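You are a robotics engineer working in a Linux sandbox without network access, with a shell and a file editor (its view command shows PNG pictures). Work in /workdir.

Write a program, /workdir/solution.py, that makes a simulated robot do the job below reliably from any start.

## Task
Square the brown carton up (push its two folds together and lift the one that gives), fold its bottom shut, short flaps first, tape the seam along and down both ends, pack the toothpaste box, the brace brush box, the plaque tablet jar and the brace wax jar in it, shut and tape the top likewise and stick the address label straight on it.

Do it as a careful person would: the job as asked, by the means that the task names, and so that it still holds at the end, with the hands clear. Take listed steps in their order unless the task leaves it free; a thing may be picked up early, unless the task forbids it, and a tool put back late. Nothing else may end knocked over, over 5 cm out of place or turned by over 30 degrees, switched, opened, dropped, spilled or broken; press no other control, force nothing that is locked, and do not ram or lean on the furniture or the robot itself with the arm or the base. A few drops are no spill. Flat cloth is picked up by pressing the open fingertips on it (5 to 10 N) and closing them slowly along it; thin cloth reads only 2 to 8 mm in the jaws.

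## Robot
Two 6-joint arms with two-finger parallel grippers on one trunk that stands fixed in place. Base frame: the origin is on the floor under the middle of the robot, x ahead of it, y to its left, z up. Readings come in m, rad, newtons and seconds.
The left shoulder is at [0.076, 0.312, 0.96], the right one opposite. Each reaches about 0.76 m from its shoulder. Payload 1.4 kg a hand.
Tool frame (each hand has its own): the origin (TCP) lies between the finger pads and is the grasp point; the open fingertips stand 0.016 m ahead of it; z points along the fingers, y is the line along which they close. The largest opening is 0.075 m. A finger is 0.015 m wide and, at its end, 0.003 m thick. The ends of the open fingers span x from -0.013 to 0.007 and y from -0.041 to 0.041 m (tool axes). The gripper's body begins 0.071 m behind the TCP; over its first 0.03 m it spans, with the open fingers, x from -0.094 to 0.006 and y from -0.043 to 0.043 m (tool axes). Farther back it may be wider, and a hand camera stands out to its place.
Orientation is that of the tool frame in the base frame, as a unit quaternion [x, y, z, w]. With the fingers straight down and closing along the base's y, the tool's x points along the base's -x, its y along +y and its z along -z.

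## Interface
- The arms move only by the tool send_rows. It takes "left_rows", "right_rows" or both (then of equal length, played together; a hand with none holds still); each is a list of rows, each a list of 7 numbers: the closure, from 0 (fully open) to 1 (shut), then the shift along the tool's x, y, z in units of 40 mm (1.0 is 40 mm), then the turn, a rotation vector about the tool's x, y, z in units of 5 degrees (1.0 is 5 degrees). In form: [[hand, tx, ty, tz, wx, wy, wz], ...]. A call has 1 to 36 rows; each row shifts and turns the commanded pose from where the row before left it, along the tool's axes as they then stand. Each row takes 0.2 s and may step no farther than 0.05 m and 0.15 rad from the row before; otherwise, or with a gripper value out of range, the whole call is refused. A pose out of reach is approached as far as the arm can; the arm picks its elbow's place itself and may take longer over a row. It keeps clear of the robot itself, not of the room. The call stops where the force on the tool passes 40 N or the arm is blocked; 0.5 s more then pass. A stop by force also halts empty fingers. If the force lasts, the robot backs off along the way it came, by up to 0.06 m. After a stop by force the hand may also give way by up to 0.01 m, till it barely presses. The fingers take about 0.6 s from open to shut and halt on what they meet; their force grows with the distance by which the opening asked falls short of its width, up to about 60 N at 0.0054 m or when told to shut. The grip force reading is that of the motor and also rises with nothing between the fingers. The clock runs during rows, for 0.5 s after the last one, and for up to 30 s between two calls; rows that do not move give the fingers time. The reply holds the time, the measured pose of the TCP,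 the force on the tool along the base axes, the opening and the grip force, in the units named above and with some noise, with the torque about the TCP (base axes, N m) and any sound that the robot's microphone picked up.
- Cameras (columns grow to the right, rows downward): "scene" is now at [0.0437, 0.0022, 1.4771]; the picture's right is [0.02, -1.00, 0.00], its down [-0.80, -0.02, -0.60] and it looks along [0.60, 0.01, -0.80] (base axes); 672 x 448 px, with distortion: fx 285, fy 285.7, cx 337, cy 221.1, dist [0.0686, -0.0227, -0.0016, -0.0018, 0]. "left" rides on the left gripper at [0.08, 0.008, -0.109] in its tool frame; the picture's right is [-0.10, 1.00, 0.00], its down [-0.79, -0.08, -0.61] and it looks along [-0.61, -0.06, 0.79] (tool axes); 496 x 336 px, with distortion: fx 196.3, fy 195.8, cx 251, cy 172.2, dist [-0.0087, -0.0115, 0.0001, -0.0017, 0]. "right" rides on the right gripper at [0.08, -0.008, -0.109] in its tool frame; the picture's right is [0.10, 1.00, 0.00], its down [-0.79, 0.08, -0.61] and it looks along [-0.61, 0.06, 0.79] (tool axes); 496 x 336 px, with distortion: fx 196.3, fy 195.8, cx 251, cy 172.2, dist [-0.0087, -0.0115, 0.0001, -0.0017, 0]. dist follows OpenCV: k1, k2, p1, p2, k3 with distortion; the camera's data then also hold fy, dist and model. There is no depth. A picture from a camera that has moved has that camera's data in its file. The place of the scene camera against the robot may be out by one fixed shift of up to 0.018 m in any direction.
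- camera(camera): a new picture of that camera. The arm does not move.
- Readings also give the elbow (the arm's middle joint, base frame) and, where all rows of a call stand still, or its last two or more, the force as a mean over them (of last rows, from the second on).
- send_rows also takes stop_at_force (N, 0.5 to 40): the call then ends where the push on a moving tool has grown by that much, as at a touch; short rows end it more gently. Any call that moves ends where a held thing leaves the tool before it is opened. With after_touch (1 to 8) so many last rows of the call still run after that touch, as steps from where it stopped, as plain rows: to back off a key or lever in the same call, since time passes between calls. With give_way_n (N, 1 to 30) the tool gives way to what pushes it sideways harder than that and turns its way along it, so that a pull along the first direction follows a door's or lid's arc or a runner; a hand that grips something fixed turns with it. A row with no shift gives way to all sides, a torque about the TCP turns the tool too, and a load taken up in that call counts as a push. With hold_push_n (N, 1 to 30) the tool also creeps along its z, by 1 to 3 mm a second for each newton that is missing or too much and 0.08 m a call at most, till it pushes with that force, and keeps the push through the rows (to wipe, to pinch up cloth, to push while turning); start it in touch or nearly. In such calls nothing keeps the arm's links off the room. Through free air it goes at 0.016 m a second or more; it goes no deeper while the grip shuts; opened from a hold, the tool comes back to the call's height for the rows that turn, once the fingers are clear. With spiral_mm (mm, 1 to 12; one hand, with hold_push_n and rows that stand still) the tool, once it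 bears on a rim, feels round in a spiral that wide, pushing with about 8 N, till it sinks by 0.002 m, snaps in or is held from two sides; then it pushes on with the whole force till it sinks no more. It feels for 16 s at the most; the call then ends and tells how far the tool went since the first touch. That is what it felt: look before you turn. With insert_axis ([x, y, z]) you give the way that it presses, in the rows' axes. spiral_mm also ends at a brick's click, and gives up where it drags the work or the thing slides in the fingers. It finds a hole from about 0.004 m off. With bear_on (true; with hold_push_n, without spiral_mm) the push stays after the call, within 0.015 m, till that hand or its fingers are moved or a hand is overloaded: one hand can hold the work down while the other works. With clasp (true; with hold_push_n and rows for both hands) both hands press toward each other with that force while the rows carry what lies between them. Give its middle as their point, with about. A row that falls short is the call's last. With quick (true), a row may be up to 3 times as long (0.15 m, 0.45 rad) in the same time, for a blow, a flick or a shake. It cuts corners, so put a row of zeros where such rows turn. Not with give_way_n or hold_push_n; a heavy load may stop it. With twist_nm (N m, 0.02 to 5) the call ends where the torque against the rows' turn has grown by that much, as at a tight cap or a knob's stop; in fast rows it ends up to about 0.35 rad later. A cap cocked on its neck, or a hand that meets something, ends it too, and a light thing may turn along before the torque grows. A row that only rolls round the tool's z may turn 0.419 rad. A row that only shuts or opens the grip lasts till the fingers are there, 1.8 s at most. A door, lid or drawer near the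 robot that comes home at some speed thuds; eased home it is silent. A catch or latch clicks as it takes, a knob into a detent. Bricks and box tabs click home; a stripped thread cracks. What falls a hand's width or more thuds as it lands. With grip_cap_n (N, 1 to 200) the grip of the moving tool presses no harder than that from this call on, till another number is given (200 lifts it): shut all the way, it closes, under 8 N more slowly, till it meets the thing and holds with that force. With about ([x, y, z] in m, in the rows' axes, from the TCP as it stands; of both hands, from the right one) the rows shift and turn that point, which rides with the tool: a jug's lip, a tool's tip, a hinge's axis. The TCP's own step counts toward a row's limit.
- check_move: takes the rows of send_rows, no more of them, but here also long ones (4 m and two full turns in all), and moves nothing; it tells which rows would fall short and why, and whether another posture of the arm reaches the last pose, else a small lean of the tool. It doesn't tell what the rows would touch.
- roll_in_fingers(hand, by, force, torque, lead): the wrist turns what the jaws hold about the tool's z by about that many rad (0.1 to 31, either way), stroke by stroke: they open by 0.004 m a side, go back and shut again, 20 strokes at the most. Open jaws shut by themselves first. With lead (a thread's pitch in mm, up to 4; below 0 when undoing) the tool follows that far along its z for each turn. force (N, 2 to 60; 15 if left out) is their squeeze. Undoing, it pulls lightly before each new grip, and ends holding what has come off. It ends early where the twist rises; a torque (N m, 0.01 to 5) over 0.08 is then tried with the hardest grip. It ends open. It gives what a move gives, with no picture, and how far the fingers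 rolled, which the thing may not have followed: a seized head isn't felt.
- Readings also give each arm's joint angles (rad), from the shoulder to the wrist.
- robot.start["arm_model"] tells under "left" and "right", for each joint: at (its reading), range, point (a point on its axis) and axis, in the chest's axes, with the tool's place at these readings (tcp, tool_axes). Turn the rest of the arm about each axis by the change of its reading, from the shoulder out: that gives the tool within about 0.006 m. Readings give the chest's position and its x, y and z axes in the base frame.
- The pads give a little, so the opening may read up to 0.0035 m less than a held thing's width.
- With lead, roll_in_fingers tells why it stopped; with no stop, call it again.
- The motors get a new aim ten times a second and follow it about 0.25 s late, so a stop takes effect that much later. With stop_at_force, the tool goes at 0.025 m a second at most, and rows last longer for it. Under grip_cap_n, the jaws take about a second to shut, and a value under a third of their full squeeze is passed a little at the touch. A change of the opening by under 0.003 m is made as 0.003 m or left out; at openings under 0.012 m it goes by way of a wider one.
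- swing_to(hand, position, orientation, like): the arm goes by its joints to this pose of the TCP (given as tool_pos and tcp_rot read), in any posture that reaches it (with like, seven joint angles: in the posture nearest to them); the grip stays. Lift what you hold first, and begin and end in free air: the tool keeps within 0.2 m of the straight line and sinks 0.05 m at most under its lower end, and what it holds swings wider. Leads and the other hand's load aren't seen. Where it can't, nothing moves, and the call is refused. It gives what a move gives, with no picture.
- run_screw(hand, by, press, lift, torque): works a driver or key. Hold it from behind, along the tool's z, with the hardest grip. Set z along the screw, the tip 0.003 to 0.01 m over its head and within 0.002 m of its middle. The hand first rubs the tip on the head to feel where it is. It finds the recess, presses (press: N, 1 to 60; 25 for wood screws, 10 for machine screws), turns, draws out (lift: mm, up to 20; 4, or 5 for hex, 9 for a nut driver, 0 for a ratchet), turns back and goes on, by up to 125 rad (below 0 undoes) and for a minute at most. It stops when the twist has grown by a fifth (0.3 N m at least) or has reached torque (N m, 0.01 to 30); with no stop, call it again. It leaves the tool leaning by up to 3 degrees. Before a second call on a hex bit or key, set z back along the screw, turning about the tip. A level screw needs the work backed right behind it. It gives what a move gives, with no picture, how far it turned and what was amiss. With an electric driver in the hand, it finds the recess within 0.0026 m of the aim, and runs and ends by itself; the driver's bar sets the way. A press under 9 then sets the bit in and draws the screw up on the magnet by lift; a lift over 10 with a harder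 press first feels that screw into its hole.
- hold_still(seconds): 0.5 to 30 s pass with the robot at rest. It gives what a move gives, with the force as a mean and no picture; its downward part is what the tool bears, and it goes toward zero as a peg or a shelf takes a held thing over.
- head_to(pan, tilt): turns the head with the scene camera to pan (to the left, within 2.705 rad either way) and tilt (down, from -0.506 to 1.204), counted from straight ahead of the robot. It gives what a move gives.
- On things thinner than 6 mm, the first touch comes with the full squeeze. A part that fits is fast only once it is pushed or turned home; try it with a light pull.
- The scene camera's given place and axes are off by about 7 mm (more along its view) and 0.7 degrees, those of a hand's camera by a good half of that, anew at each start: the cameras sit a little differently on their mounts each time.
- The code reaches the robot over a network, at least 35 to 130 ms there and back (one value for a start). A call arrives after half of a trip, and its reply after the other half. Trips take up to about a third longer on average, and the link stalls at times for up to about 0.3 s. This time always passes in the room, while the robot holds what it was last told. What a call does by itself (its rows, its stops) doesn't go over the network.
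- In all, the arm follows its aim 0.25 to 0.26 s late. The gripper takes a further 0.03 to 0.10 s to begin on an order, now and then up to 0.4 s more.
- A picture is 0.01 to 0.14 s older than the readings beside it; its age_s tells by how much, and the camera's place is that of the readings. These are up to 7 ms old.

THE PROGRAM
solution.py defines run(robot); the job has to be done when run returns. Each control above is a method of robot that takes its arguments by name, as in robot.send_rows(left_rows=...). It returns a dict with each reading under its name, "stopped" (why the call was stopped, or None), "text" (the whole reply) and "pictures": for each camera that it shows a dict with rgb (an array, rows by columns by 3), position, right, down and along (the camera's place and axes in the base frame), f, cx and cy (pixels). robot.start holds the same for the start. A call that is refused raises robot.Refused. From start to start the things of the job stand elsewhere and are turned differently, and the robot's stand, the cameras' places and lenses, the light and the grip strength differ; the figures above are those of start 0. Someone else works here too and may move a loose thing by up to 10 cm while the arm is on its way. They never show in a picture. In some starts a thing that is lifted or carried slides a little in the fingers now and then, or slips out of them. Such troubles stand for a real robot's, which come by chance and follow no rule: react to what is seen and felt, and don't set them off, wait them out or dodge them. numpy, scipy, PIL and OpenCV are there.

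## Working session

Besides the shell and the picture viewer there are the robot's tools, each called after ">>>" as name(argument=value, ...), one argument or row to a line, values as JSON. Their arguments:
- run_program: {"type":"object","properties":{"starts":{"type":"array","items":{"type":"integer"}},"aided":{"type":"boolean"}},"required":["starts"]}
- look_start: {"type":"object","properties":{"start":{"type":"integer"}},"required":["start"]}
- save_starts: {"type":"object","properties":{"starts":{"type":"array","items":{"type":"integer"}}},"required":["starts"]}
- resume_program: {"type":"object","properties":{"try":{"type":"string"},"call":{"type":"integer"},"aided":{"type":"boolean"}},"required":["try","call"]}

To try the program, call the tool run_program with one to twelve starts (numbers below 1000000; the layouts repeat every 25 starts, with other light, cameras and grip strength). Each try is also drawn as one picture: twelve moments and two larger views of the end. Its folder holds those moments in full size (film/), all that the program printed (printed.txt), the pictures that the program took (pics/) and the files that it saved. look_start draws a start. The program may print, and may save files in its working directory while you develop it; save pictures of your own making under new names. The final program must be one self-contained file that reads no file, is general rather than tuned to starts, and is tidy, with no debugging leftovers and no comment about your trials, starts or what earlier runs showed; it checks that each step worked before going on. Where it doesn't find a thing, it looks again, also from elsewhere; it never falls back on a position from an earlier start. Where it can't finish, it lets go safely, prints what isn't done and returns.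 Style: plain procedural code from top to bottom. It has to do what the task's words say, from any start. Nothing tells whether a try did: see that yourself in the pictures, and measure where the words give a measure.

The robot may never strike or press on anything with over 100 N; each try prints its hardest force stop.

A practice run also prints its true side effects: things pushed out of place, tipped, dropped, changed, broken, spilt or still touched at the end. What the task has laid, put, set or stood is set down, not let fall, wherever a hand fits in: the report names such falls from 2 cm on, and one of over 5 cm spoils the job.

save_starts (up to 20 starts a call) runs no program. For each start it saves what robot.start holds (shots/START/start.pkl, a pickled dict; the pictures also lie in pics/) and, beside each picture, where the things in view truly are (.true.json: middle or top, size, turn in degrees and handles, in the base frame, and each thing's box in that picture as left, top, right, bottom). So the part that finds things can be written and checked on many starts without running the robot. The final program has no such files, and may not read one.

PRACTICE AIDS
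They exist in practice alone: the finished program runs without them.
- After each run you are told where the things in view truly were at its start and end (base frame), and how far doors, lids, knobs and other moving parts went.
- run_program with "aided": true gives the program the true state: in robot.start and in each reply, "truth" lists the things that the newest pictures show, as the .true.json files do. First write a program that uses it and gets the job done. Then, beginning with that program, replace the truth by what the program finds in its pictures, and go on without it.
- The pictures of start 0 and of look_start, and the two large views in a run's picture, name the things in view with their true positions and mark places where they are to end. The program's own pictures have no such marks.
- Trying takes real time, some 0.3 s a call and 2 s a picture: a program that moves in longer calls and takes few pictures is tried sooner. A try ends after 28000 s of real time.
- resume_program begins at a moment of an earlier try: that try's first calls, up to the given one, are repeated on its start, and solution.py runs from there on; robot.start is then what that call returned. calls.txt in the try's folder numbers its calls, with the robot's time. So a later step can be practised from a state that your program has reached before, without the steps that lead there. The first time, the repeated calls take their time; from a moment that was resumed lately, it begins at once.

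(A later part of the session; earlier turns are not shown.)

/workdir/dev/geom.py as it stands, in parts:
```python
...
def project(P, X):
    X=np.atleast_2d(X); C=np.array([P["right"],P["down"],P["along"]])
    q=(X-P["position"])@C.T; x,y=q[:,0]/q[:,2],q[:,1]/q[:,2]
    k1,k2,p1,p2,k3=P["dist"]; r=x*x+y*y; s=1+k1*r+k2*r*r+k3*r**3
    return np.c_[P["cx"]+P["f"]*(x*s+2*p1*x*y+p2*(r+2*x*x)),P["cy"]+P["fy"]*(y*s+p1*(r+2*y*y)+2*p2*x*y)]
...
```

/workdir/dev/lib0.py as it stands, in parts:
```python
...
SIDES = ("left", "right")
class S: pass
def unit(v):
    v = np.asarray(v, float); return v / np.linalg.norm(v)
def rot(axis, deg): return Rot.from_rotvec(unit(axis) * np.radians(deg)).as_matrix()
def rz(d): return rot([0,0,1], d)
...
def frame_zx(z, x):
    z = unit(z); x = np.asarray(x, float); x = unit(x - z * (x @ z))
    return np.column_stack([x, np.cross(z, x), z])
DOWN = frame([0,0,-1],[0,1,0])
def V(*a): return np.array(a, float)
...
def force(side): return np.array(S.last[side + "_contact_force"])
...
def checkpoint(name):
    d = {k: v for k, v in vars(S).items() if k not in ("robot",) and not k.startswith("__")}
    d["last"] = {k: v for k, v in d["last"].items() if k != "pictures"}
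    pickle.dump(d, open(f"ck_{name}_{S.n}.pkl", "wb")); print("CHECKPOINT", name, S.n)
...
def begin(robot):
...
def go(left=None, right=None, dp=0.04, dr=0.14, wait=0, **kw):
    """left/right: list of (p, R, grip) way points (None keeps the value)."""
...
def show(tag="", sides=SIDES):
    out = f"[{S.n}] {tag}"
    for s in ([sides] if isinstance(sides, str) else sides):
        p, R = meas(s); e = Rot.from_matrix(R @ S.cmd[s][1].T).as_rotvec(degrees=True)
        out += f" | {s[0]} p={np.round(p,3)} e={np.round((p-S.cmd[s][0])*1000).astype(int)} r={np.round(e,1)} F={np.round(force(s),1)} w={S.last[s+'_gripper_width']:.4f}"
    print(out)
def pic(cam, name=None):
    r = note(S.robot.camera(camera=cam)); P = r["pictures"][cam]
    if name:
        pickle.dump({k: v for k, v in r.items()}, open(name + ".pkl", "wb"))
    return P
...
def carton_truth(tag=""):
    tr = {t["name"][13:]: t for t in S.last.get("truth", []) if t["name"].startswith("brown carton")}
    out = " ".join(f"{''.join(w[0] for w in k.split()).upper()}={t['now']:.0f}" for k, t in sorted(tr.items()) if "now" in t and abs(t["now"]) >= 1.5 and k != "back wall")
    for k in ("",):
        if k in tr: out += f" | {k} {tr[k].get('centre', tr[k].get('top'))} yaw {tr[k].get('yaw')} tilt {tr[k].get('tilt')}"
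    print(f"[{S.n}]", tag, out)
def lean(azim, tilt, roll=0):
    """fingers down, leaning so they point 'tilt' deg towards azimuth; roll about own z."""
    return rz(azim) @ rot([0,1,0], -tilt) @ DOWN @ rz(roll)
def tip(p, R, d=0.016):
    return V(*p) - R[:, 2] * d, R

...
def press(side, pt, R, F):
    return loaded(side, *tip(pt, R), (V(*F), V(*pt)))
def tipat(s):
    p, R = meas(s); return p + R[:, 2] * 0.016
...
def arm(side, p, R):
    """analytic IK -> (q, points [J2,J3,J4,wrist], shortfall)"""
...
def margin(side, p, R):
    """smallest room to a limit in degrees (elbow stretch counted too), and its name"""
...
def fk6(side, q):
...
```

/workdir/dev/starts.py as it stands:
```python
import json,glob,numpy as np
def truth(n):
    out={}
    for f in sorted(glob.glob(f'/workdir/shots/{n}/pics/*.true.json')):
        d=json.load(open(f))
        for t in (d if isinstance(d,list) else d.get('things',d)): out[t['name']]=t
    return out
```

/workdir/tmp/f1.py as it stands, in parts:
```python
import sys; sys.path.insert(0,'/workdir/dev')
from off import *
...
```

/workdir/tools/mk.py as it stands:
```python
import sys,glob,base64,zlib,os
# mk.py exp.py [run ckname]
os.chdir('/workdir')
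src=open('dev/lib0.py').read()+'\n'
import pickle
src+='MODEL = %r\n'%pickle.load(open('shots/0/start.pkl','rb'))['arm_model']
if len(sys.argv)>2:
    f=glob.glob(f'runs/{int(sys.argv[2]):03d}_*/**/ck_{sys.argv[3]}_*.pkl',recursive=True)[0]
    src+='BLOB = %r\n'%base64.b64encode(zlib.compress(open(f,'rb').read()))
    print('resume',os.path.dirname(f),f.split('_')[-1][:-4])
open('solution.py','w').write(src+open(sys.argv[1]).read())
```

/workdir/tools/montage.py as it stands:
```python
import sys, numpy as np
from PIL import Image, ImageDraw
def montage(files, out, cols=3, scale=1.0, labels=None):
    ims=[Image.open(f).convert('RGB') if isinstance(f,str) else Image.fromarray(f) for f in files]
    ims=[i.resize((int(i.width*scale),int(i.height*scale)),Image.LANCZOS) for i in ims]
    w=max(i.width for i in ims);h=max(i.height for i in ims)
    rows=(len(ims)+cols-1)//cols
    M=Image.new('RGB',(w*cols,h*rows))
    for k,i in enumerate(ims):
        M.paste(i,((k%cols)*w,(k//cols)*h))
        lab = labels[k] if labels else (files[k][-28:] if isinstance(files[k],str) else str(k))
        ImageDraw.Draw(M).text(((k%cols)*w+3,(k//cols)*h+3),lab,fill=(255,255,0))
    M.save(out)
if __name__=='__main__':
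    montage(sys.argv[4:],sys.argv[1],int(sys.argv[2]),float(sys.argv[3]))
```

>>> resume_program(
  try="runs/027_start1",
  call=90,
  aided=true,
)

```text
start 1: the program ran to its end; ended at 193 s after 20 calls; force stops 0; side effects: pk carton left bottom is still touched; pk gun is still touched; picture: runs/028_start1/film.png
truly, at the start (base frame, m): brown carton middle [0.454, 0.01, 0.742], turned -90.0 degrees; toothpaste box middle [0.559, 0.249, 0.759], turned -91.0 degrees; brown carton inside top [0.409, 0.01, 0.813], turned -90.0 degrees; brace brush box middle [0.476, 0.251, 0.755], turned -91.0 degrees; plaque tablet jar middle [0.382, 0.292, 0.764], turned -91.0 degrees; brace wax jar middle [0.381, 0.214, 0.76], turned -91.0 degrees; address label middle [0.452, -0.475, 0.815], turned -99.0 degrees; folded teal t-shirt middle [0.444, 0.482, 0.792], turned -90.0 degrees; folded teal t-shirt middle [0.445, 0.483, 0.771], turned -89.0 degrees; label feeder middle [0.483, -0.479, 0.777], turned -99.0 degrees; folded teal t-shirt middle [0.449, 0.476, 0.75], turned -91.0 degrees; red tape gun middle [0.463, -0.299, 0.769], turned 2.0 degrees; brown carton back bottom flap middle [0.368, -0.13, 0.751], turned to 0.0 degrees (shut 90.0, open 0.0); white goods tray middle [0.461, 0.251, 0.745], turned -91.0 degrees; brown carton back wall middle [0.454, -0.13, 0.751], turned to 178.0 degrees (shut 90.0, open 0.0)
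truly, at the end (base frame, m): brown carton middle [0.416, 0.036, 0.742], turned -80.0 degrees; brown carton inside top [0.372, 0.028, 0.813], turned -80.0 degrees; brace brush box middle [0.479, 0.264, 0.755], turned -91.0 degrees; plaque tablet jar middle [0.384, 0.305, 0.764], turned -91.0 degrees; brace wax jar middle [0.383, 0.227, 0.76], turned -91.0 degrees; address label middle [0.452, -0.475, 0.815], turned -99.0 degrees; red tape gun middle [0.525, -0.287, 0.926], turned 126.0 degrees; brown carton left wall middle [0.407, 0.085, 0.792], turned to 42.1 degrees (shut 90.0, open 0.0); brown carton back wall middle [0.435, -0.066, 0.839], turned to 137.9 degrees (shut 90.0, open 0.0); brown carton left bottom flap middle [0.326, 0.07, 0.792], turned to -0.0 degrees (shut 90.0, open 0.0); brown carton back bottom flap middle [0.35, -0.081, 0.839], turned to 0.0 degrees (shut 90.0, open 0.0); brown carton left top flap middle [0.489, 0.099, 0.791], turned to 1.3 degrees (shut 90.0, open 0.0); brown carton front bottom flap middle [0.331, 0.021, 0.742], turned to 1.2 degrees (shut 90.0, open 0.0); brown carton back top flap middle [0.52, -0.05, 0.84], turned to -0.6 degrees (shut 90.0, open 0.0); brown carton right bottom flap middle [0.363, -0.129, 0.789], turned to -0.1 degrees (shut 90.0, open 0.0); label feeder middle [0.483, -0.479, 0.777], turned -99.0 degrees
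truly, parts that move: brown carton back bottom flap turns from 90 (shut) to 0 (open) degrees: 0 at the start, 0 to 0 on the way, 0 at the end; brown carton back wall turns from 90 (shut) to 0 (open) degrees: 178 at the start, 94.7 to 178 on the way, 137.9 at the end; brown carton right wall turns from 90 (shut) to 0 (open) degrees: 85.3 at the start, 41.3 to 85.3 on the way, 42.1 at the end; brown carton right top flap turns from 90 (shut) to 0 (open) degrees: -0 at the start, -0 to -0 on the way, -0 at the end; brown carton right bottom flap turns from 90 (shut) to 0 (open) degrees: -0 at the start, -0.1 to -0 on the way, -0.1 at the end; brown carton back top flap turns from 90 (shut) to 0 (open) degrees: -0.7 at the start, -0.7 to -0.6 on the way, -0.6 at the end; brown carton left bottom flap turns from 90 (shut) to 0 (open) degrees: -0 at the start, -0 to -0 on the way, -0 at the end; brown carton front bottom flap turns from 90 (shut) to 0 (open) degrees: 0.2 at the start, 0.2 to 1.2 on the way, 1.2 at the end
(np.float64(-14.635926641288627), 'J6')
   TXT: left hand out of reach, approached as far as the arm can: row 11 (row 11: joint 6 at its end (1 is at the shoulder); short by 0.006 m and 0.035 rad)
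above s=-2 side=-2 h=18 b=10 Ft=1.6 Fs=0.6 Fz=0.1 w=0.0218 
press s=4 side=2 h=0 b=9 Ft=0.3 Fs=1.7 Fz=7.2 w=0.0218 
   TXT: 
roll0.02 s=12 side=-1 h=1 b=11 Ft=-1.2 Fs=0.5 Fz=6.8 w=0.0218 
   TXT: 
roll0.04 s=30 side=-2 h=2 b=11 Ft=-1.6 Fs=1.0 Fz=6.0 w=0.0218 
   TXT: 
roll0.07 s=61 side=-3 h=2 b=11 Ft=-1.9 Fs=-0.5 Fz=5.6 w=0.0218 
   TXT: 
roll0.1 s=90 side=-1 h=3 b=11 Ft=-1.8 Fs=0.7 Fz=7.6 w=0.0218 
   TXT: 
['toothpaste box', 'brace brush box', 'plaque tablet jar', 'brace wax jar', 'address label', 'folded teal t-shirt', 'red tape gun', 'label feeder', 'white goods tray']
{'name': 'red tape gun', 'centre': [0.463, -0.215, 0.901], 'size': [0.307, 0.125, 0.058], 'yaw': -42.0, 'tilt': 91, 'foot_top_z': [0.738, 1.065], 'handles': [[0.437, -0.19, 0.989]]}
CHECKPOINT h 100
tilt-10 s=95 side=-2 h=-0 b=-9 Ft=1.9 Fs=0.7 Fz=2.4 w=0.0218 
   TXT: 
tilt-25 s=97 side=-1 h=-3 b=-24 Ft=2.8 Fs=1.5 Fz=2.0 w=0.0218 
   TXT: 
tilt-40 s=96 side=-2 h=-4 b=-39 Ft=1.4 Fs=1.0 Fz=2.8 w=0.0218 
   TXT: 
up0.02 s=107 side=-2 h=19 b=-40 Ft=0.2 Fs=0.6 Fz=-0.9 w=0.0218 
   TXT: 
up0.05 s=109 side=-2 h=48 b=-40 Ft=1.4 Fs=0.5 Fz=-0.7 w=0.0218 
   TXT: 
up0.1 s=106 side=-3 h=95 b=-40 Ft=2.4 Fs=1.5 Fz=0.5 w=0.0218 
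   TXT:
```

```bash
cd /workdir && python3 tools/last.py -c 4 -s 1.0
```

```text
/workdir/runs/028_start1 8
```

View /workdir/tmp/m.png

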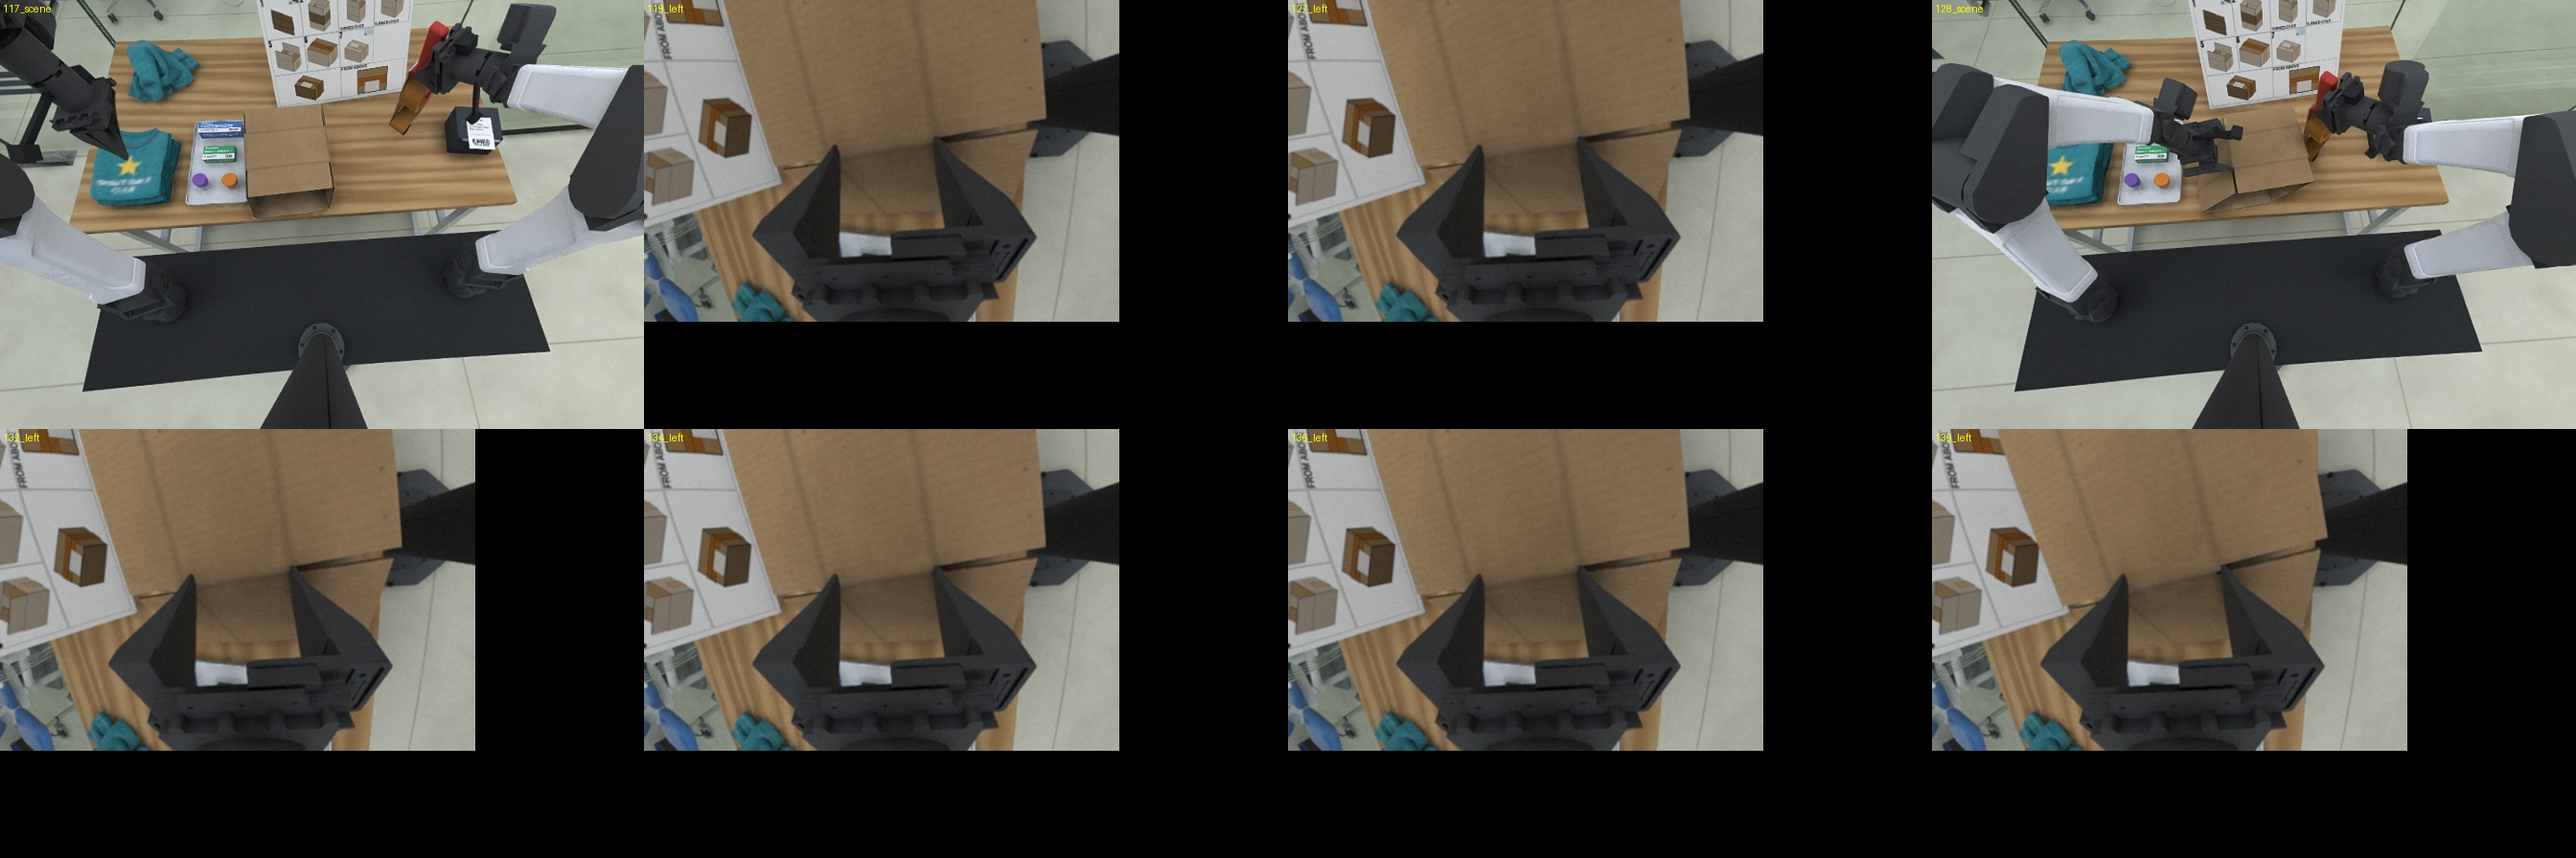

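```bash
cd /workdir && ls runs/028_start1/film; python3 -c "
from PIL import Image
im=Image.open('runs/028_start1/film.png'); print(im.size)
print(Image.open('runs/028_start1/film/'+sorted(__import__('os').listdir('runs/028_start1/film'))[-1]).size)"
```

```text
00_130s.png
01_138s.png
02_147s.png
03_147s.png
04_156s.png
05_167s.png
06_167s.png
07_176s.png
08_182s.png
09_182s.png
10_193s.png
11_193s.png
(1280, 1000)
(640, 400)
```

View /workdir/runs/028_start1/film.png

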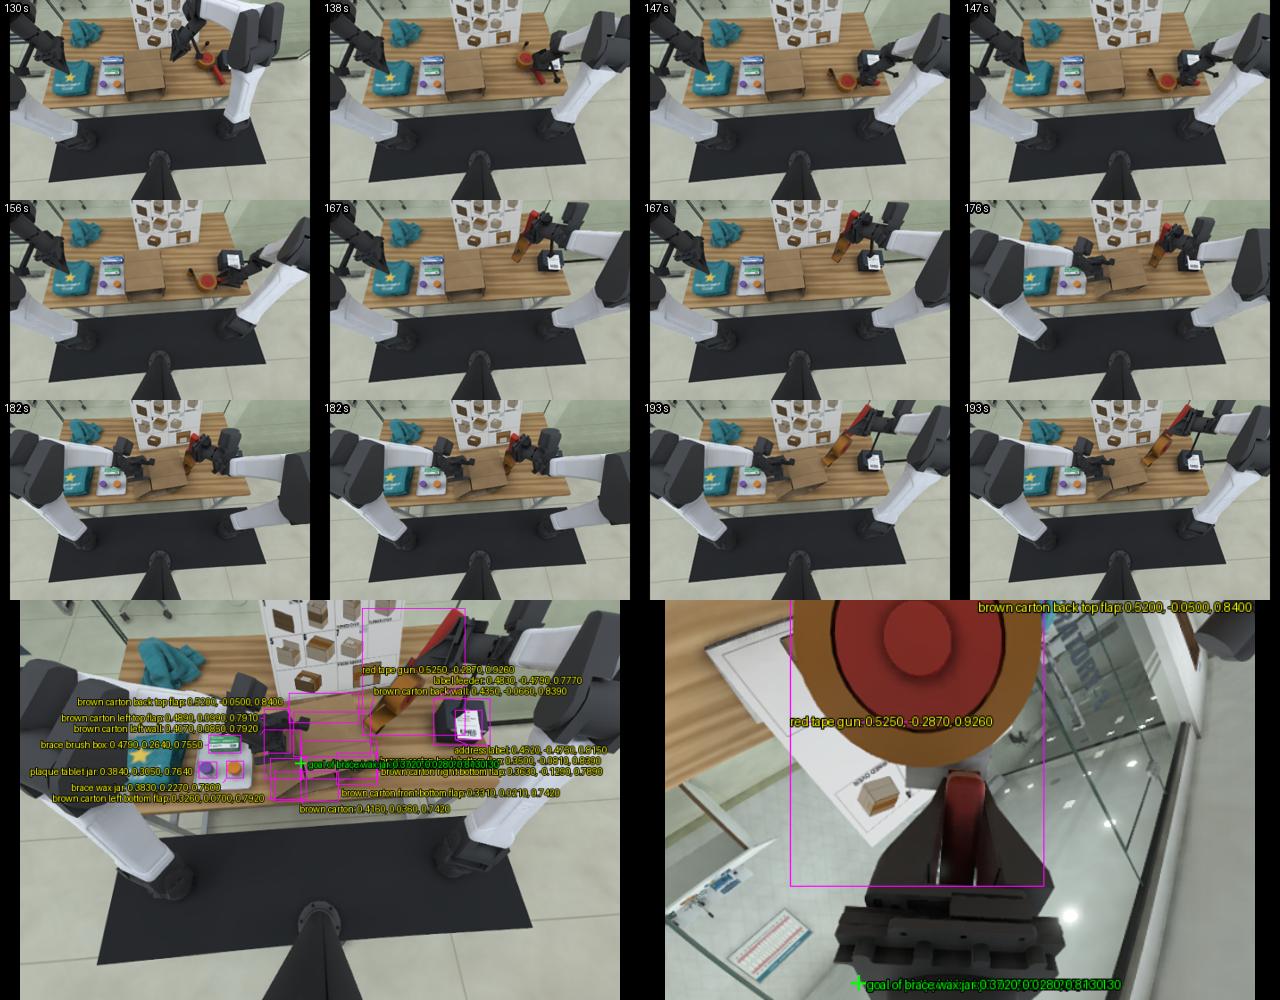

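```bash
cd /workdir
python3 - <<'E'
import sys; sys.path.insert(0,'dev')
from starts import truth
import numpy as np,pickle
for n in range(20):
    T=truth(n); f=lambda k:(f"{T[k]['centre'][0]:.3f},{T[k]['centre'][1]:6.3f},{T[k].get('yaw',0):4.0f}" if k in T else ' '*17)
    s=pickle.load(open(f'shots/{n}/start.pkl','rb'))
    print(n,'C',f('brown carton'),'T',f('white goods tray'),'G',f('red tape gun'),'F',f('label feeder'),'L',f('address label'),np.round(s['head pan, tilt'],2), T.get('brown carton',{}).get('size'))
E
```

```text
0 C 0.487, 0.011, -85 T                   G                   F                   L 0.503,-0.472, -88 [0.02 0.93] [0.2, 0.101, 0.004]
1 C 0.454, 0.010, -90 T 0.461, 0.251, -91 G 0.463,-0.299,   2 F 0.483,-0.479, -99 L 0.452,-0.475, -99 [-0.08  1.2 ] [0.2, 0.101, 0.004]
2 C 0.430,-0.012, -77 T                   G                   F                   L 0.426,-0.485, -94 [-0.12  0.99] [0.2, 0.101, 0.004]
3 C 0.452, 0.008,-101 T                   G                   F                   L 0.483,-0.469, -89 [-0.18  1.1 ] [0.2, 0.101, 0.004]
4 C                   T                   G 0.573,-0.198,  -5 F                   L 0.514,-0.378, -86 [-0.09  1.1 ] None
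5 C 0.494, 0.009, -80 T                   G 0.502,-0.303,  -2 F                   L 0.503,-0.472, -94 [-0.27  1.12] [0.2, 0.101, 0.004]
6 C                   T 0.460, 0.290, -90 G 0.473,-0.280,   4 F 0.541,-0.434, -87 L 0.509,-0.435, -87 [-0.02  1.  ] None
7 C 0.526, 0.094, -76 T                   G 0.545,-0.209,   3 F                   L 0.427,-0.380, -88 [-0.01  0.95] [0.2, 0.101, 0.004]
8 C 0.458, 0.038, -72 T 0.510, 0.290, -90 G                   F                   L 0.531,-0.434, -83 [-0.04  1.  ] [0.2, 0.101, 0.004]
9 C 0.381,-0.007, -86 T 0.410, 0.240, -90 G                   F                   L 0.422,-0.474, -89 [-0.2   1.01] [0.2, 0.101, 0.004]
10 C 0.496, 0.056, -79 T                   G 0.502,-0.260,   6 F                   L 0.445,-0.432, -95 [-0.21  1.13] [0.2, 0.101, 0.004]
11 C 0.465, 0.020, -90 T                   G 0.454,-0.288,   7 F                   L 0.421,-0.470, -96 [-0.12  1.  ] [0.2, 0.101, 0.004]
12 C 0.408,-0.007, -94 T                   G 0.470,-0.320,  -1 F 0.440,-0.469, -92 L 0.408,-0.468, -92 [0.03 1.19] [0.2, 0.101, 0.004]
13 C 0.471,-0.002, -81 T                   G                   F                   L 0.412,-0.482, -91 [-0.38  0.98] [0.2, 0.101, 0.004]
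14 C 0.505, 0.009, -85 T                   G                   F                   L 0.507,-0.484, -94 [-0.24  1.1 ] [0.2, 0.101, 0.004]
15 C 0.515, 0.020, -90 T 0.510, 0.240, -90 G 0.518,-0.315,   4 F 0.463,-0.487, -92 L 0.431,-0.486, -92 [-0.19  1.12] [0.2, 0.101, 0.004]
16 C 0.415, 0.020, -90 T 0.410, 0.240, -90 G                   F                   L 0.359,-0.480, -90 [-0.15  1.08] [0.2, 0.101, 0.004]
17 C 0.441,-0.041, -80 T                   G                   F                   L 0.396,-0.533, -81 [-0.29  1.12] [0.2, 0.101, 0.004]
18 C 0.508, 0.019, -91 T                   G                   F                   L 0.548,-0.487, -85 [-0.02  0.75] [0.2, 0.101, 0.004]
19 C 0.371,-0.003, -84 T                   G 0.393,-0.344,  -2 F 0.441,-0.492, -92 L 0.409,-0.491, -92 [-0.34  1.15] [0.2, 0.101, 0.004]
```

```bash
cd /workdir && cat > tmp/ortho.py <<'E'
import sys; sys.path.insert(0,'/workdir/dev')
import numpy as np,cv2,pickle
from geom import project
ims=[]
for n in range(20):
    P=pickle.load(open(f'/workdir/shots/{n}/start.pkl','rb'))['pictures']['scene']
    xs=np.arange(0.95,0.15,-0.004); ys=np.arange(0.75,-0.75,-0.004)
    X,Y=np.meshgrid(xs,ys,indexing='ij'); uv=project(P,np.c_[X.ravel(),Y.ravel(),np.full(X.size,0.74)]).reshape(*X.shape,2).astype('f4')
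    im=cv2.remap(P['rgb'],uv[...,0],uv[...,1],cv2.INTER_LINEAR)
    for x in (0.2,0.3,0.4,0.5,0.6,0.7): r=int((0.95-x)/0.004); im[r,::4]=(255,255,0)
    im[::4,int(0.75/0.004)]=(255,255,0)
    cv2.putText(im,str(n),(3,15),0,0.5,(255,0,0),2); ims.append(im)
m=np.vstack([np.hstack(ims[i:i+4]) for i in range(0,20,4)]); cv2.imwrite('/workdir/tmp/m.png',m[...,::-1])
E
python3 tmp/ortho.py
```

```text
(no output)
```

View /workdir/tmp/m.png

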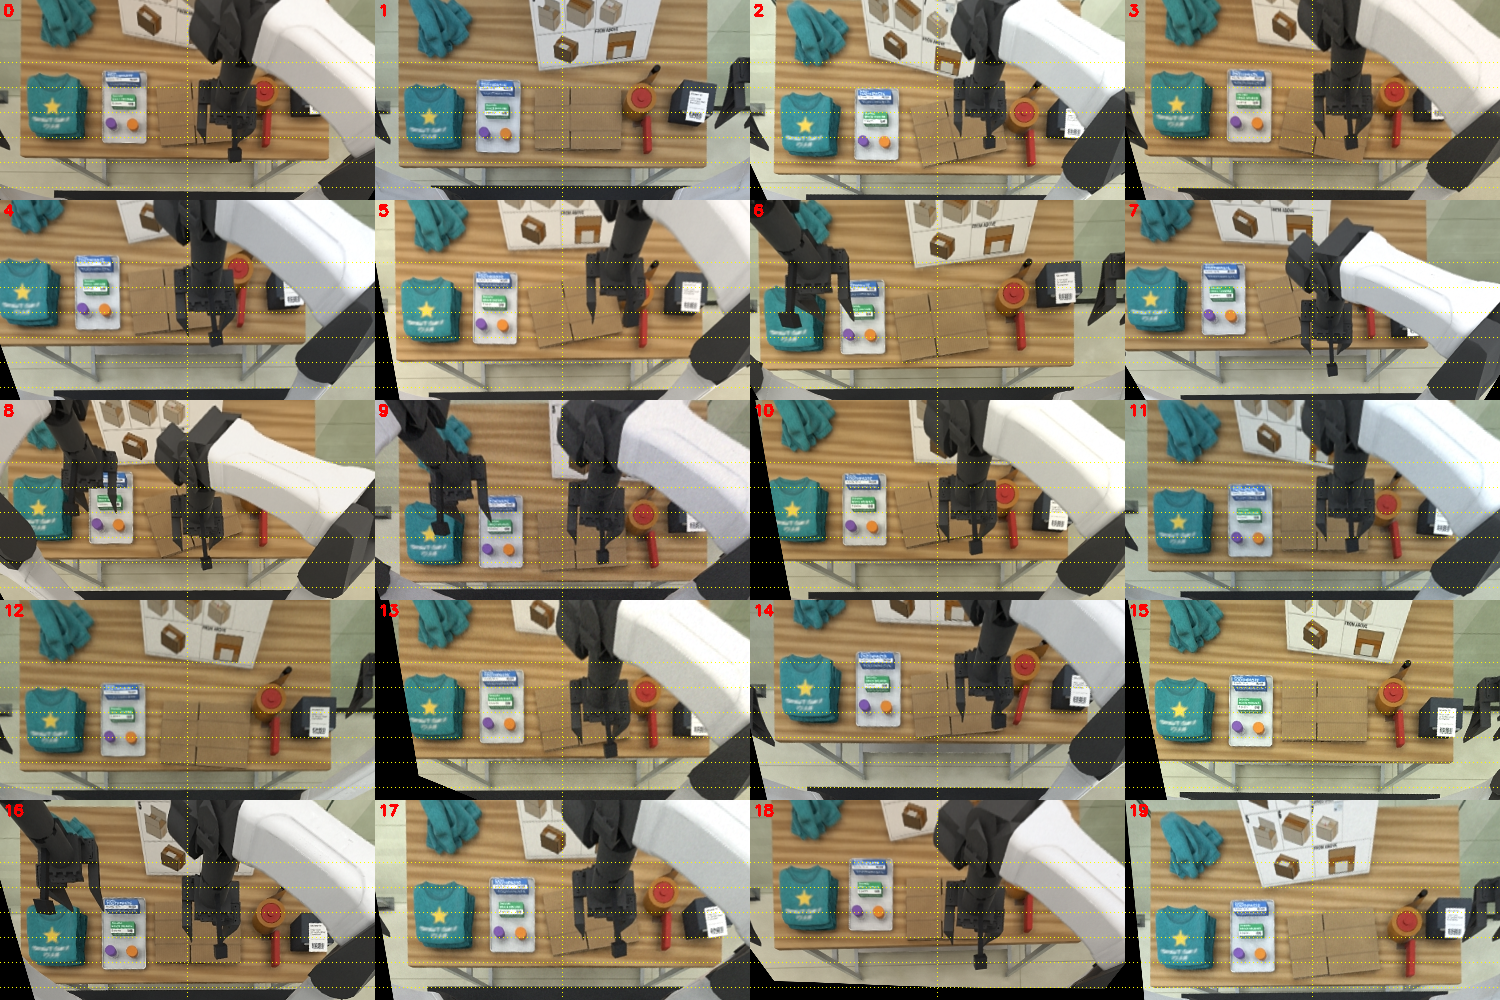

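```bash
cd /workdir
cat > tmp/f2.py <<'E'
import sys; sys.path.insert(0,'/workdir/dev')
from off import *
from geom import hand_parts
def clasp(side,c,gam,pitch,opt,half=0.1035):
    s=1 if side=='left' else -1
    g=np.radians(gam); z=V(np.sin(g),-s*np.cos(g),0); x=opt*V(np.cos(g),s*np.sin(g),0)
    R=rot([0,1,0],pitch)@frame_zx(z,x)
    return tip(c+V(0,s*half,0),R)
for cy in (-0.04,0.03,0.1):
 for gam in (25,35,45):
  for opt in (-1,1):
    out=""
    for cx in (0.34,0.40,0.46,0.52):
        lo=[p for p in range(-20,140,5) if min(margin(s,*clasp(s,V(cx,cy,0.82),gam,p,opt))[0] for s in SIDES)>4]
        hi=[p for p in range(-20,160,5) if min(margin(s,*clasp(s,V(cx,cy,0.87),gam,p,opt))[0] for s in SIDES)>4]
        out+=f" | x{cx} lo {lo[:1]+lo[-1:]} hi {hi[:1]+hi[-1:]}"
    print(cy,gam,opt,out)
E
python3 tmp/f2.py
```

```text
-0.04 25 -1  | x0.34 lo [40, 135] hi [30, 145] | x0.4 lo [30, 135] hi [20, 130] | x0.46 lo [15, 125] hi [10, 120] | x0.52 lo [5, 110] hi [0, 110]
-0.04 25 1  | x0.34 lo [45, 135] hi [35, 130] | x0.4 lo [35, 130] hi [25, 125] | x0.46 lo [25, 120] hi [20, 115] | x0.52 lo [15, 105] hi [10, 105]
-0.04 35 -1  | x0.34 lo [40, 135] hi [30, 140] | x0.4 lo [30, 135] hi [20, 130] | x0.46 lo [20, 120] hi [15, 115] | x0.52 lo [10, 110] hi [5, 105]
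-0.04 35 1  | x0.34 lo [45, 135] hi [45, 130] | x0.4 lo [35, 125] hi [25, 120] | x0.46 lo [25, 115] hi [20, 110] | x0.52 lo [20, 105] hi [10, 100]
-0.04 45 -1  | x0.34 lo [45, 135] hi [30, 135] | x0.4 lo [30, 130] hi [25, 125] | x0.46 lo [20, 120] hi [15, 115] | x0.52 lo [10, 105] hi [5, 105]
-0.04 45 1  | x0.34 lo [50, 135] hi [45, 125] | x0.4 lo [35, 125] hi [25, 120] | x0.46 lo [25, 115] hi [20, 110] | x0.52 lo [20, 105] hi [15, 100]
0.03 25 -1  | x0.34 lo [40, 135] hi [30, 145] | x0.4 lo [25, 135] hi [20, 135] | x0.46 lo [15, 125] hi [10, 120] | x0.52 lo [5, 115] hi [0, 110]
0.03 25 1  | x0.34 lo [45, 135] hi [40, 135] | x0.4 lo [35, 130] hi [25, 125] | x0.46 lo [25, 120] hi [20, 115] | x0.52 lo [15, 110] hi [10, 105]
0.03 35 -1  | x0.34 lo [40, 135] hi [30, 140] | x0.4 lo [30, 135] hi [20, 130] | x0.46 lo [20, 125] hi [15, 120] | x0.52 lo [10, 110] hi [5, 105]
0.03 35 1  | x0.34 lo [45, 135] hi [45, 130] | x0.4 lo [35, 130] hi [25, 120] | x0.46 lo [25, 115] hi [20, 115] | x0.52 lo [20, 105] hi [10, 100]
0.03 45 -1  | x0.34 lo [45, 135] hi [30, 135] | x0.4 lo [30, 130] hi [25, 125] | x0.46 lo [20, 120] hi [15, 115] | x0.52 lo [10, 110] hi [5, 105]
0.03 45 1  | x0.34 lo [50, 135] hi [45, 130] | x0.4 lo [35, 125] hi [25, 120] | x0.46 lo [25, 115] hi [20, 110] | x0.52 lo [20, 105] hi [15, 100]
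0.1 25 -1  | x0.34 lo [45, 45] hi [35, 45] | x0.4 lo [30, 50] hi [20, 50] | x0.46 lo [15, 55] hi [5, 55] | x0.52 lo [0, 65] hi [0, 65]
0.1 25 1  | x0.34 lo [90, 125] hi [90, 115] | x0.4 lo [35, 115] hi [25, 110] | x0.46 lo [25, 105] hi [15, 100] | x0.52 lo [15, 95] hi [5, 90]
0.1 35 -1  | x0.34 lo [40, 45] hi [30, 45] | x0.4 lo [30, 55] hi [20, 55] | x0.46 lo [20, 65] hi [10, 65] | x0.52 lo [5, 80] hi [0, 80]
0.1 35 1  | x0.34 lo [40, 130] hi [35, 120] | x0.4 lo [30, 120] hi [20, 110] | x0.46 lo [25, 110] hi [15, 105] | x0.52 lo [15, 100] hi [10, 95]
0.1 45 -1  | x0.34 lo [45, 45] hi [30, 45] | x0.4 lo [30, 55] hi [20, 55] | x0.46 lo [20, 70] hi [15, 70] | x0.52 lo [10, 100] hi [5, 100]
0.1 45 1  | x0.34 lo [50, 130] hi [45, 120] | x0.4 lo [35, 120] hi [25, 110] | x0.46 lo [25, 110] hi [20, 105] | x0.52 lo [20, 100] hi [15, 95]
```

```bash
cd /workdir
cat >> dev/lib0.py <<'E'
def swing(left=None, right=None, **kw):
    """joint-space way to each hand's list of poses"""
    ways = {s: w if isinstance(w, list) else [w] for s, w in (("left", left), ("right", right)) if w is not None}
    cur = {s: S.cmd[s] for s in ways}; out = {s: [] for s in ways}
    for i in range(max(len(w) for w in ways.values())):
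        goal = {s: w[min(i, len(w) - 1)] for s, w in ways.items()}
        qs = {s: (arm(s, *cur[s])[0], arm(s, *goal[s][:2])[0]) for s in ways}
        n = int(max(np.abs(b - a).max() for a, b in qs.values()) / 0.1) + 1
        for s, (a, b) in qs.items():
            m = margin(s, *goal[s][:2])
            if m[0] < 0: print("MARGIN", s, m)
            g = goal[s][2] if len(goal[s]) > 2 else None
            out[s] += [(*fk6(s, a + (b - a) * k / n)[:2], g) for k in range(1, n + 1)]; cur[s] = goal[s][:2]
    return go(**out, dp=0.049, dr=0.149, **kw)
def at(side, pt, R, F=None, g=None):
    m = margin(side, *tip(pt, R))
    if m[0] < 0: print("MARGIN", side, m, pt)
    return (*(tip(pt, R) if F is None else press(side, pt, R, F)), g)
REST = {"left": (V(0.24,0.46,1.0), rz(35)@DOWN), "right": (V(0.24,-0.46,1.0), rz(-35)@DOWN)}
def tr(tag=""):
    pic("scene"); carton_truth(f"{tag} {np.round(force('left')).astype(int)}{np.round(force('right')).astype(int)}")
def clasp_R(side, gam, pitch, roll=0):
    s = 1 if side == "left" else -1; g = np.radians(gam)
    return rot([0,1,0], pitch) @ frame_zx(V(np.sin(g), -s*np.cos(g), 0), -V(np.cos(g), s*np.sin(g), 0)) @ rz(s*roll)
E
cat > dev/steps.py <<'E'
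TABLE = 0.74
def flat_truth():
    pic("scene"); t = S.truth["brown carton"]; c = V(*t["centre"]); c[2] = TABLE
    return c, t["yaw"] + 90
def drag_flat(c, yaw, c2, yaw2):
    P = {"left": V(0, 0.04, 0.01), "right": V(0, -0.17, 0.012)}; R = {"left": lean(-45, 15), "right": lean(20, 15)}
    a = {s: c + rz(yaw) @ P[s] for s in SIDES}; b = {s: c2 + rz(yaw2) @ P[s] for s in SIDES}
    swing(**{s: at(s, a[s] + V(0,0,0.2), R[s], g=1) for s in SIDES})
    go(**{s: at(s, a[s] + V(0,0,0.025), R[s]) for s in SIDES})
    go(**{s: at(s, a[s], R[s], (0,0,-4)) for s in SIDES}, dp=0.005)
    got = {s: tipat(s) for s in SIDES}
    go(**{s: at(s, b[s], R[s], unit(b[s]-a[s])*2 + V(0,0,-4)) for s in SIDES}, dp=0.012)
    print("drag lag", [np.round((tipat(s) - got[s] - (b[s]-a[s]))*1000) for s in SIDES])
    go(**{s: at(s, tipat(s), R[s], (0,0,-1)) for s in SIDES}, dp=0.012)
    go(**{s: at(s, tipat(s) + V(0,0,0.06), R[s]) for s in SIDES}, dp=0.02)
def square(c, yaw, x):
    G = rz(yaw); W = lambda *v: c + G @ V(*v); loc = lambda s: G.T @ (tipat(s) - c)
    RL = G @ lean(-90, 28, -90); RR = G @ lean(90, 18, 90); w = 0.015; zc = 0.0032
    L = lambda F, N=18: at("left", W(x, 0.108, 0.003), RL, G @ V(0, -F, -N))
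    swing(left=at("left", W(x, 0.112, 0.07), RL, g=1), right=at("right", W(x, -0.262, 0.08), RR, g=1 - w/0.075))
    go(left=at("left", W(x, 0.112, 0.02), RL), right=at("right", W(x, -0.262, 0.02), RR), dp=0.02)
    go(left=L(0), right=at("right", W(x, -0.262, zc - 0.002), RR, (0,0,-4)), dp=0.005)
    go(right=at("right", W(x, -0.235, zc - 0.002), RR, G @ V(0,6,-2)), dp=0.005); y, z = loc("right")[1:]
    print("contact", y, z)
    def arc(th, F, N=0, ln=18, H=0):
        a = np.radians(th); d = V(0, 0.14*(1-np.cos(a)), 0.14*np.sin(a) - 0.005); u = unit(V(0,0.34,0) - d)
        return at("right", W(*(V(x,y,z) + d)), G @ lean(90, ln, 90), G @ (u*F + V(0,H,-N)))
    go(left=L(5), right=arc(8, 7), dp=0.005)
    go(left=L(12), right=arc(10, 18), dp=0.01, dr=0.04); tr("10")
    go(right=arc(20, 17), dp=0.006, dr=0.04); tr("20")
    go(left=L(7), right=[arc(26, 14), arc(32, 11), arc(45, 8)], dp=0.01, dr=0.04); tr("45")
    go(left=L(4, 12), right=[arc(58, 5.5, 0, 22), arc(70, 4.5, 2, 26), arc(82, 3.5, 6, 30)], dp=0.012, dr=0.04); tr("82")
    go(left=[at("left", W(x, 0.13, 0.04), RL), at("left", W(x, 0.25, 0.12), RL), at("left", W(x, 0.33, 0.2), G@lean(-90,10,-90))], dp=0.03)
    go(right=[arc(95, 0, 6, 30, 1.5), arc(105, 0, 5, 30, 1)] + [arc(t, 0, 3, 30) for t in (115, 125, 133, 139)], dp=0.012); tr("139"); print(loc("right") - V(x,y,z))
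    go(right=[arc(t, 0, 1.5, 30) for t in (130, 120, 110, 100, 90)] + [at("right", W(x, -0.13, 0.17), G @ lean(90, 35, 90)), at("right", W(x, -0.2, 0.19), G @ lean(90, 35, 90))], dp=0.015); tr("free")
def tumble(b, yaw, b2, yaw2, off, F=7, gam=45, p0=30, lift=0.04):
    """b, b2: box centre before / after; off: clasp offset (x,z) before"""
    def pose(s, f, gap, F, up=0):
        sg = 1 if s == "left" else -1; G = rz(yaw + (yaw2 - yaw)*f); T = rot([0,1,0], 90*f)
        pt = b + (b2 - b)*f + V(0,0,up) + G @ T @ V(off[0], sg*(0.1035 + gap), off[1])
        return at(s, pt, G @ clasp_R(s, gam, p0 + 90*f), G @ V(0, -sg*F, 0.4 if up > 0 else 0), 1)
    swing(**{s: pose(s, 0, 0.07, 0, 0.08) for s in SIDES})
    go(**{s: pose(s, 0, 0.025, 0) for s in SIDES}, dp=0.03)
    go(**{s: pose(s, 0, 0, F) for s in SIDES}, dp=0.006); show("clasp"); tr("clasp")
    go(**{s: [pose(s, 0, 0, F, 0.015)] + [pose(s, f, 0, F, 0.015 + lift*np.sin(np.pi*f)) for f in np.linspace(0.1,0.5,5)] for s in SIDES}, dp=0.015, dr=0.1); tr("half")
    go(**{s: [pose(s, f, 0, F, 0.015 + lift*np.sin(np.pi*f)) for f in np.linspace(0.6,1,5)] for s in SIDES}, dp=0.015, dr=0.1); tr("turned")
    go(**{s: pose(s, 1, 0, F, -0.004) for s in SIDES}, dp=0.005); show("down")
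    go(**{s: [pose(s, 1, 0, 0), pose(s, 1, 0.05, 0, 0.02)] for s in SIDES}, dp=0.012); tr("off")
E
sed -i "s#open('solution.py','w').write(src+open(sys.argv\[1\]).read())#open('solution.py','w').write(src+open('dev/steps.py').read()+open(sys.argv[1]).read())#" tools/mk.py
cat > dev/e1.py <<'E'
def run(robot):
    begin(robot); S.log=[]
    swing(**REST)
    c,yaw=flat_truth(); drag_flat(c,yaw,V(0.40,0.02,TABLE),0)
    c,yaw=flat_truth(); print(c,yaw); checkpoint("a")
    square(c,yaw,-0.035); checkpoint("b")
    c,yaw=flat_truth()
    tumble(c+V(0,0,0.0735),yaw,V(0.42,0.0,TABLE+0.1205),0,(-0.025,0.025)); checkpoint("c")
    for k,t in S.truth.items():
        if "wall" in k: print(k,t["centre"])
E
python3 tools/mk.py dev/e1.py
```

```text
(no output)
```

>>> run_program(
  starts=[1],
  aided=true,
)

```text
start 1: the program ran to its end; ended at 65 s after 39 calls; force stops 0; side effects: none; picture: runs/029_start1/film.png
truly, at the start (base frame, m): brown carton middle [0.454, 0.01, 0.742], turned -90.0 degrees; toothpaste box middle [0.559, 0.249, 0.759], turned -91.0 degrees; brown carton inside top [0.409, 0.01, 0.813], turned -90.0 degrees; brace brush box middle [0.476, 0.251, 0.755], turned -91.0 degrees; plaque tablet jar middle [0.382, 0.292, 0.764], turned -91.0 degrees; brace wax jar middle [0.381, 0.214, 0.76], turned -91.0 degrees; address label middle [0.452, -0.475, 0.815], turned -99.0 degrees; folded teal t-shirt middle [0.444, 0.482, 0.792], turned -90.0 degrees; folded teal t-shirt middle [0.445, 0.483, 0.771], turned -89.0 degrees; label feeder middle [0.483, -0.479, 0.777], turned -99.0 degrees; folded teal t-shirt middle [0.449, 0.476, 0.75], turned -91.0 degrees; red tape gun middle [0.463, -0.299, 0.769], turned 2.0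 degrees; brown carton back bottom flap middle [0.368, -0.13, 0.751], turned to 0.0 degrees (shut 90.0, open 0.0); white goods tray middle [0.461, 0.251, 0.745], turned -91.0 degrees; brown carton back wall middle [0.454, -0.13, 0.751], turned to 178.0 degrees (shut 90.0, open 0.0)
truly, at the end (base frame, m): brown carton middle [0.419, 0.116, 0.762], turned -95.0 degrees; toothpaste box middle [0.559, 0.25, 0.759], turned -91.0 degrees; brown carton inside top [0.373, 0.106, 0.832], turned -95.0 degrees; brace brush box middle [0.476, 0.251, 0.755], turned -91.0 degrees; plaque tablet jar middle [0.382, 0.292, 0.764], turned -91.0 degrees; brace wax jar middle [0.38, 0.217, 0.76], turned -90.0 degrees; brown carton left wall middle [0.421, 0.145, 0.799], turned to 22.3 degrees (shut 90.0, open 0.0); brown carton left top flap middle [0.504, 0.138, 0.799], turned to 0.0 degrees (shut 90.0, open 0.0); brown carton front top flap middle [0.505, 0.109, 0.763], turned to 0.9 degrees (shut 90.0, open 0.0); brown carton left bottom flap middle [0.339, 0.152, 0.799], turned to 0.1 degrees (shut 90.0, open 0.0); brown carton back top flap middle [0.493, -0.029, 0.792], turned to 0.0 degrees (shut 90.0, open 0.0); brown carton back wall middle [0.407, -0.021, 0.792], turned to 157.7 degrees (shut 90.0, open 0.0); brown carton right top flap middle [0.486, -0.058, 0.755], turned to -0.0 degrees (shut 90.0, open 0.0); brown carton front bottom flap middle [0.333, 0.124, 0.762], turned to 0.4 degrees (shut 90.0, open 0.0); white goods tray middle [0.461, 0.251, 0.745], turned -91.0 degrees; red tape gun middle [0.463, -0.295, 0.769], turned 1.0 degrees
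truly, parts that move: brown carton back bottom flap turns from 90 (shut) to 0 (open) degrees: 0 at the start, 0 to 0 on the way, 0 at the end; brown carton back wall turns from 90 (shut) to 0 (open) degrees: 178 at the start, 109.7 to 178 on the way, 157.7 at the end; brown carton left wall turns from 90 (shut) to 0 (open) degrees: 2 at the start, 2 to 70.3 on the way, 22.3 at the end; brown carton left bottom flap turns from 90 (shut) to 0 (open) degrees: 0 at the start, 0 to 0.1 on the way, 0.1 at the end; brown carton left top flap turns from 90 (shut) to 0 (open) degrees: 0 at the start, 0 to 0 on the way, 0 at the end; brown carton back top flap turns from 90 (shut) to 0 (open) degrees: 0 at the start, 0 to 0 on the way, 0 at the end; brown carton front bottom flap turns from 90 (shut) to 0 (open) degrees: 0 at the start, 0 to 0.4 on the way, 0.4 at the end; brown carton front top flap turns from 90 (shut) to 0 (open) degrees: 0 at the start, 0 to 0.9 on the way, 0.9 at the end
drag lag [array([11., -5.,  1.]), array([14.,  3.,  1.])]
[0.419 0.018 0.74 ] 1.0
CHECKPOINT a 9
contact -0.21254319498698726 0.008642691711552852
[16] 10 [ 0 13 18][  2 -15   1] LW=11 |  [0.427, 0.04, 0.742] yaw -91.0 tilt 0
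[18] 20 [-2 12 20][  0 -14   3] LW=21 |  [0.427, 0.04, 0.742] yaw -91.0 tilt 0
[20] 45 [ 0  8 20][ 2 -6  2] LW=44 |  [0.426, 0.039, 0.742] yaw -91.0 tilt 0
[22] 82 [ 0  5 14][ 2 -8 12] LW=70 |  [0.426, 0.038, 0.743] yaw -91.0 tilt 1
[25] 139 [ 1  0 -1][-1 -1  0] LW=22 |  [0.419, 0.116, 0.762] yaw -95.0 tilt 12
[-0.006  0.237  0.075]
[27] free [0 0 0][-1  0  0]  |  [0.419, 0.116, 0.762] yaw -95.0 tilt 12
CHECKPOINT b 27
[31] clasp | l p=[0.379 0.216 0.848] e=[ 0 -1  0] r=[-0.1 -0.2  0.2] F=[ 0.1  0.8 -0.1] w=0.0000 | r p=[0.362 0.023 0.86 ] e=[-1  0 -1] r=[-0.2 -0.2  0.1] F=[-0.6 -1.2  0.4] w=0.0000
[32] clasp [0 1 0][-1 -1  0] LW=22 |  [0.419, 0.116, 0.762] yaw -95.0 tilt 12
[34] half [-1  0  0][-2  0 -1] LW=22 |  [0.419, 0.116, 0.762] yaw -95.0 tilt 12
[36] turned [-3  1  0][-2  0 -1] LW=22 |  [0.419, 0.116, 0.762] yaw -95.0 tilt 12
[37] down | l p=[0.449 0.096 0.903] e=[-1  0  2] r=[ 0.  -0.3  0.1] F=[-2.9  1.5 -0.1] w=0.0000 | r p=[ 0.449 -0.094  0.904] e=[0 2 3] r=[ 0.  -0.2  0.3] F=[-0.9  0.6  0.3] w=0.0000
MARGIN left (np.float64(-4.293628995686874), 'J4') [0.445 0.153 0.906]
MARGIN right (np.float64(-4.293628995686874), 'J4') [ 0.445 -0.153  0.906]
   TXT: left hand out of reach, approached as far as the arm can: row 6 (row 6: joint 4 at its end (1 is at the shoulder); short by 0.009 m and 0.0 rad) / right hand out of reach, approached as far as the arm can: row 6 (row 6: joint 4 at its end (1 is at the shoulder); short by 0.01 m and 0.0 rad)
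[39] off [1 0 1][-1  1  0] LW=22 |  [0.419, 0.116, 0.762] yaw -95.0 tilt 12
CHECKPOINT c 39
brown carton back wall [0.407, -0.021, 0.792]
brown carton left wall [0.421, 0.145, 0.799]
```

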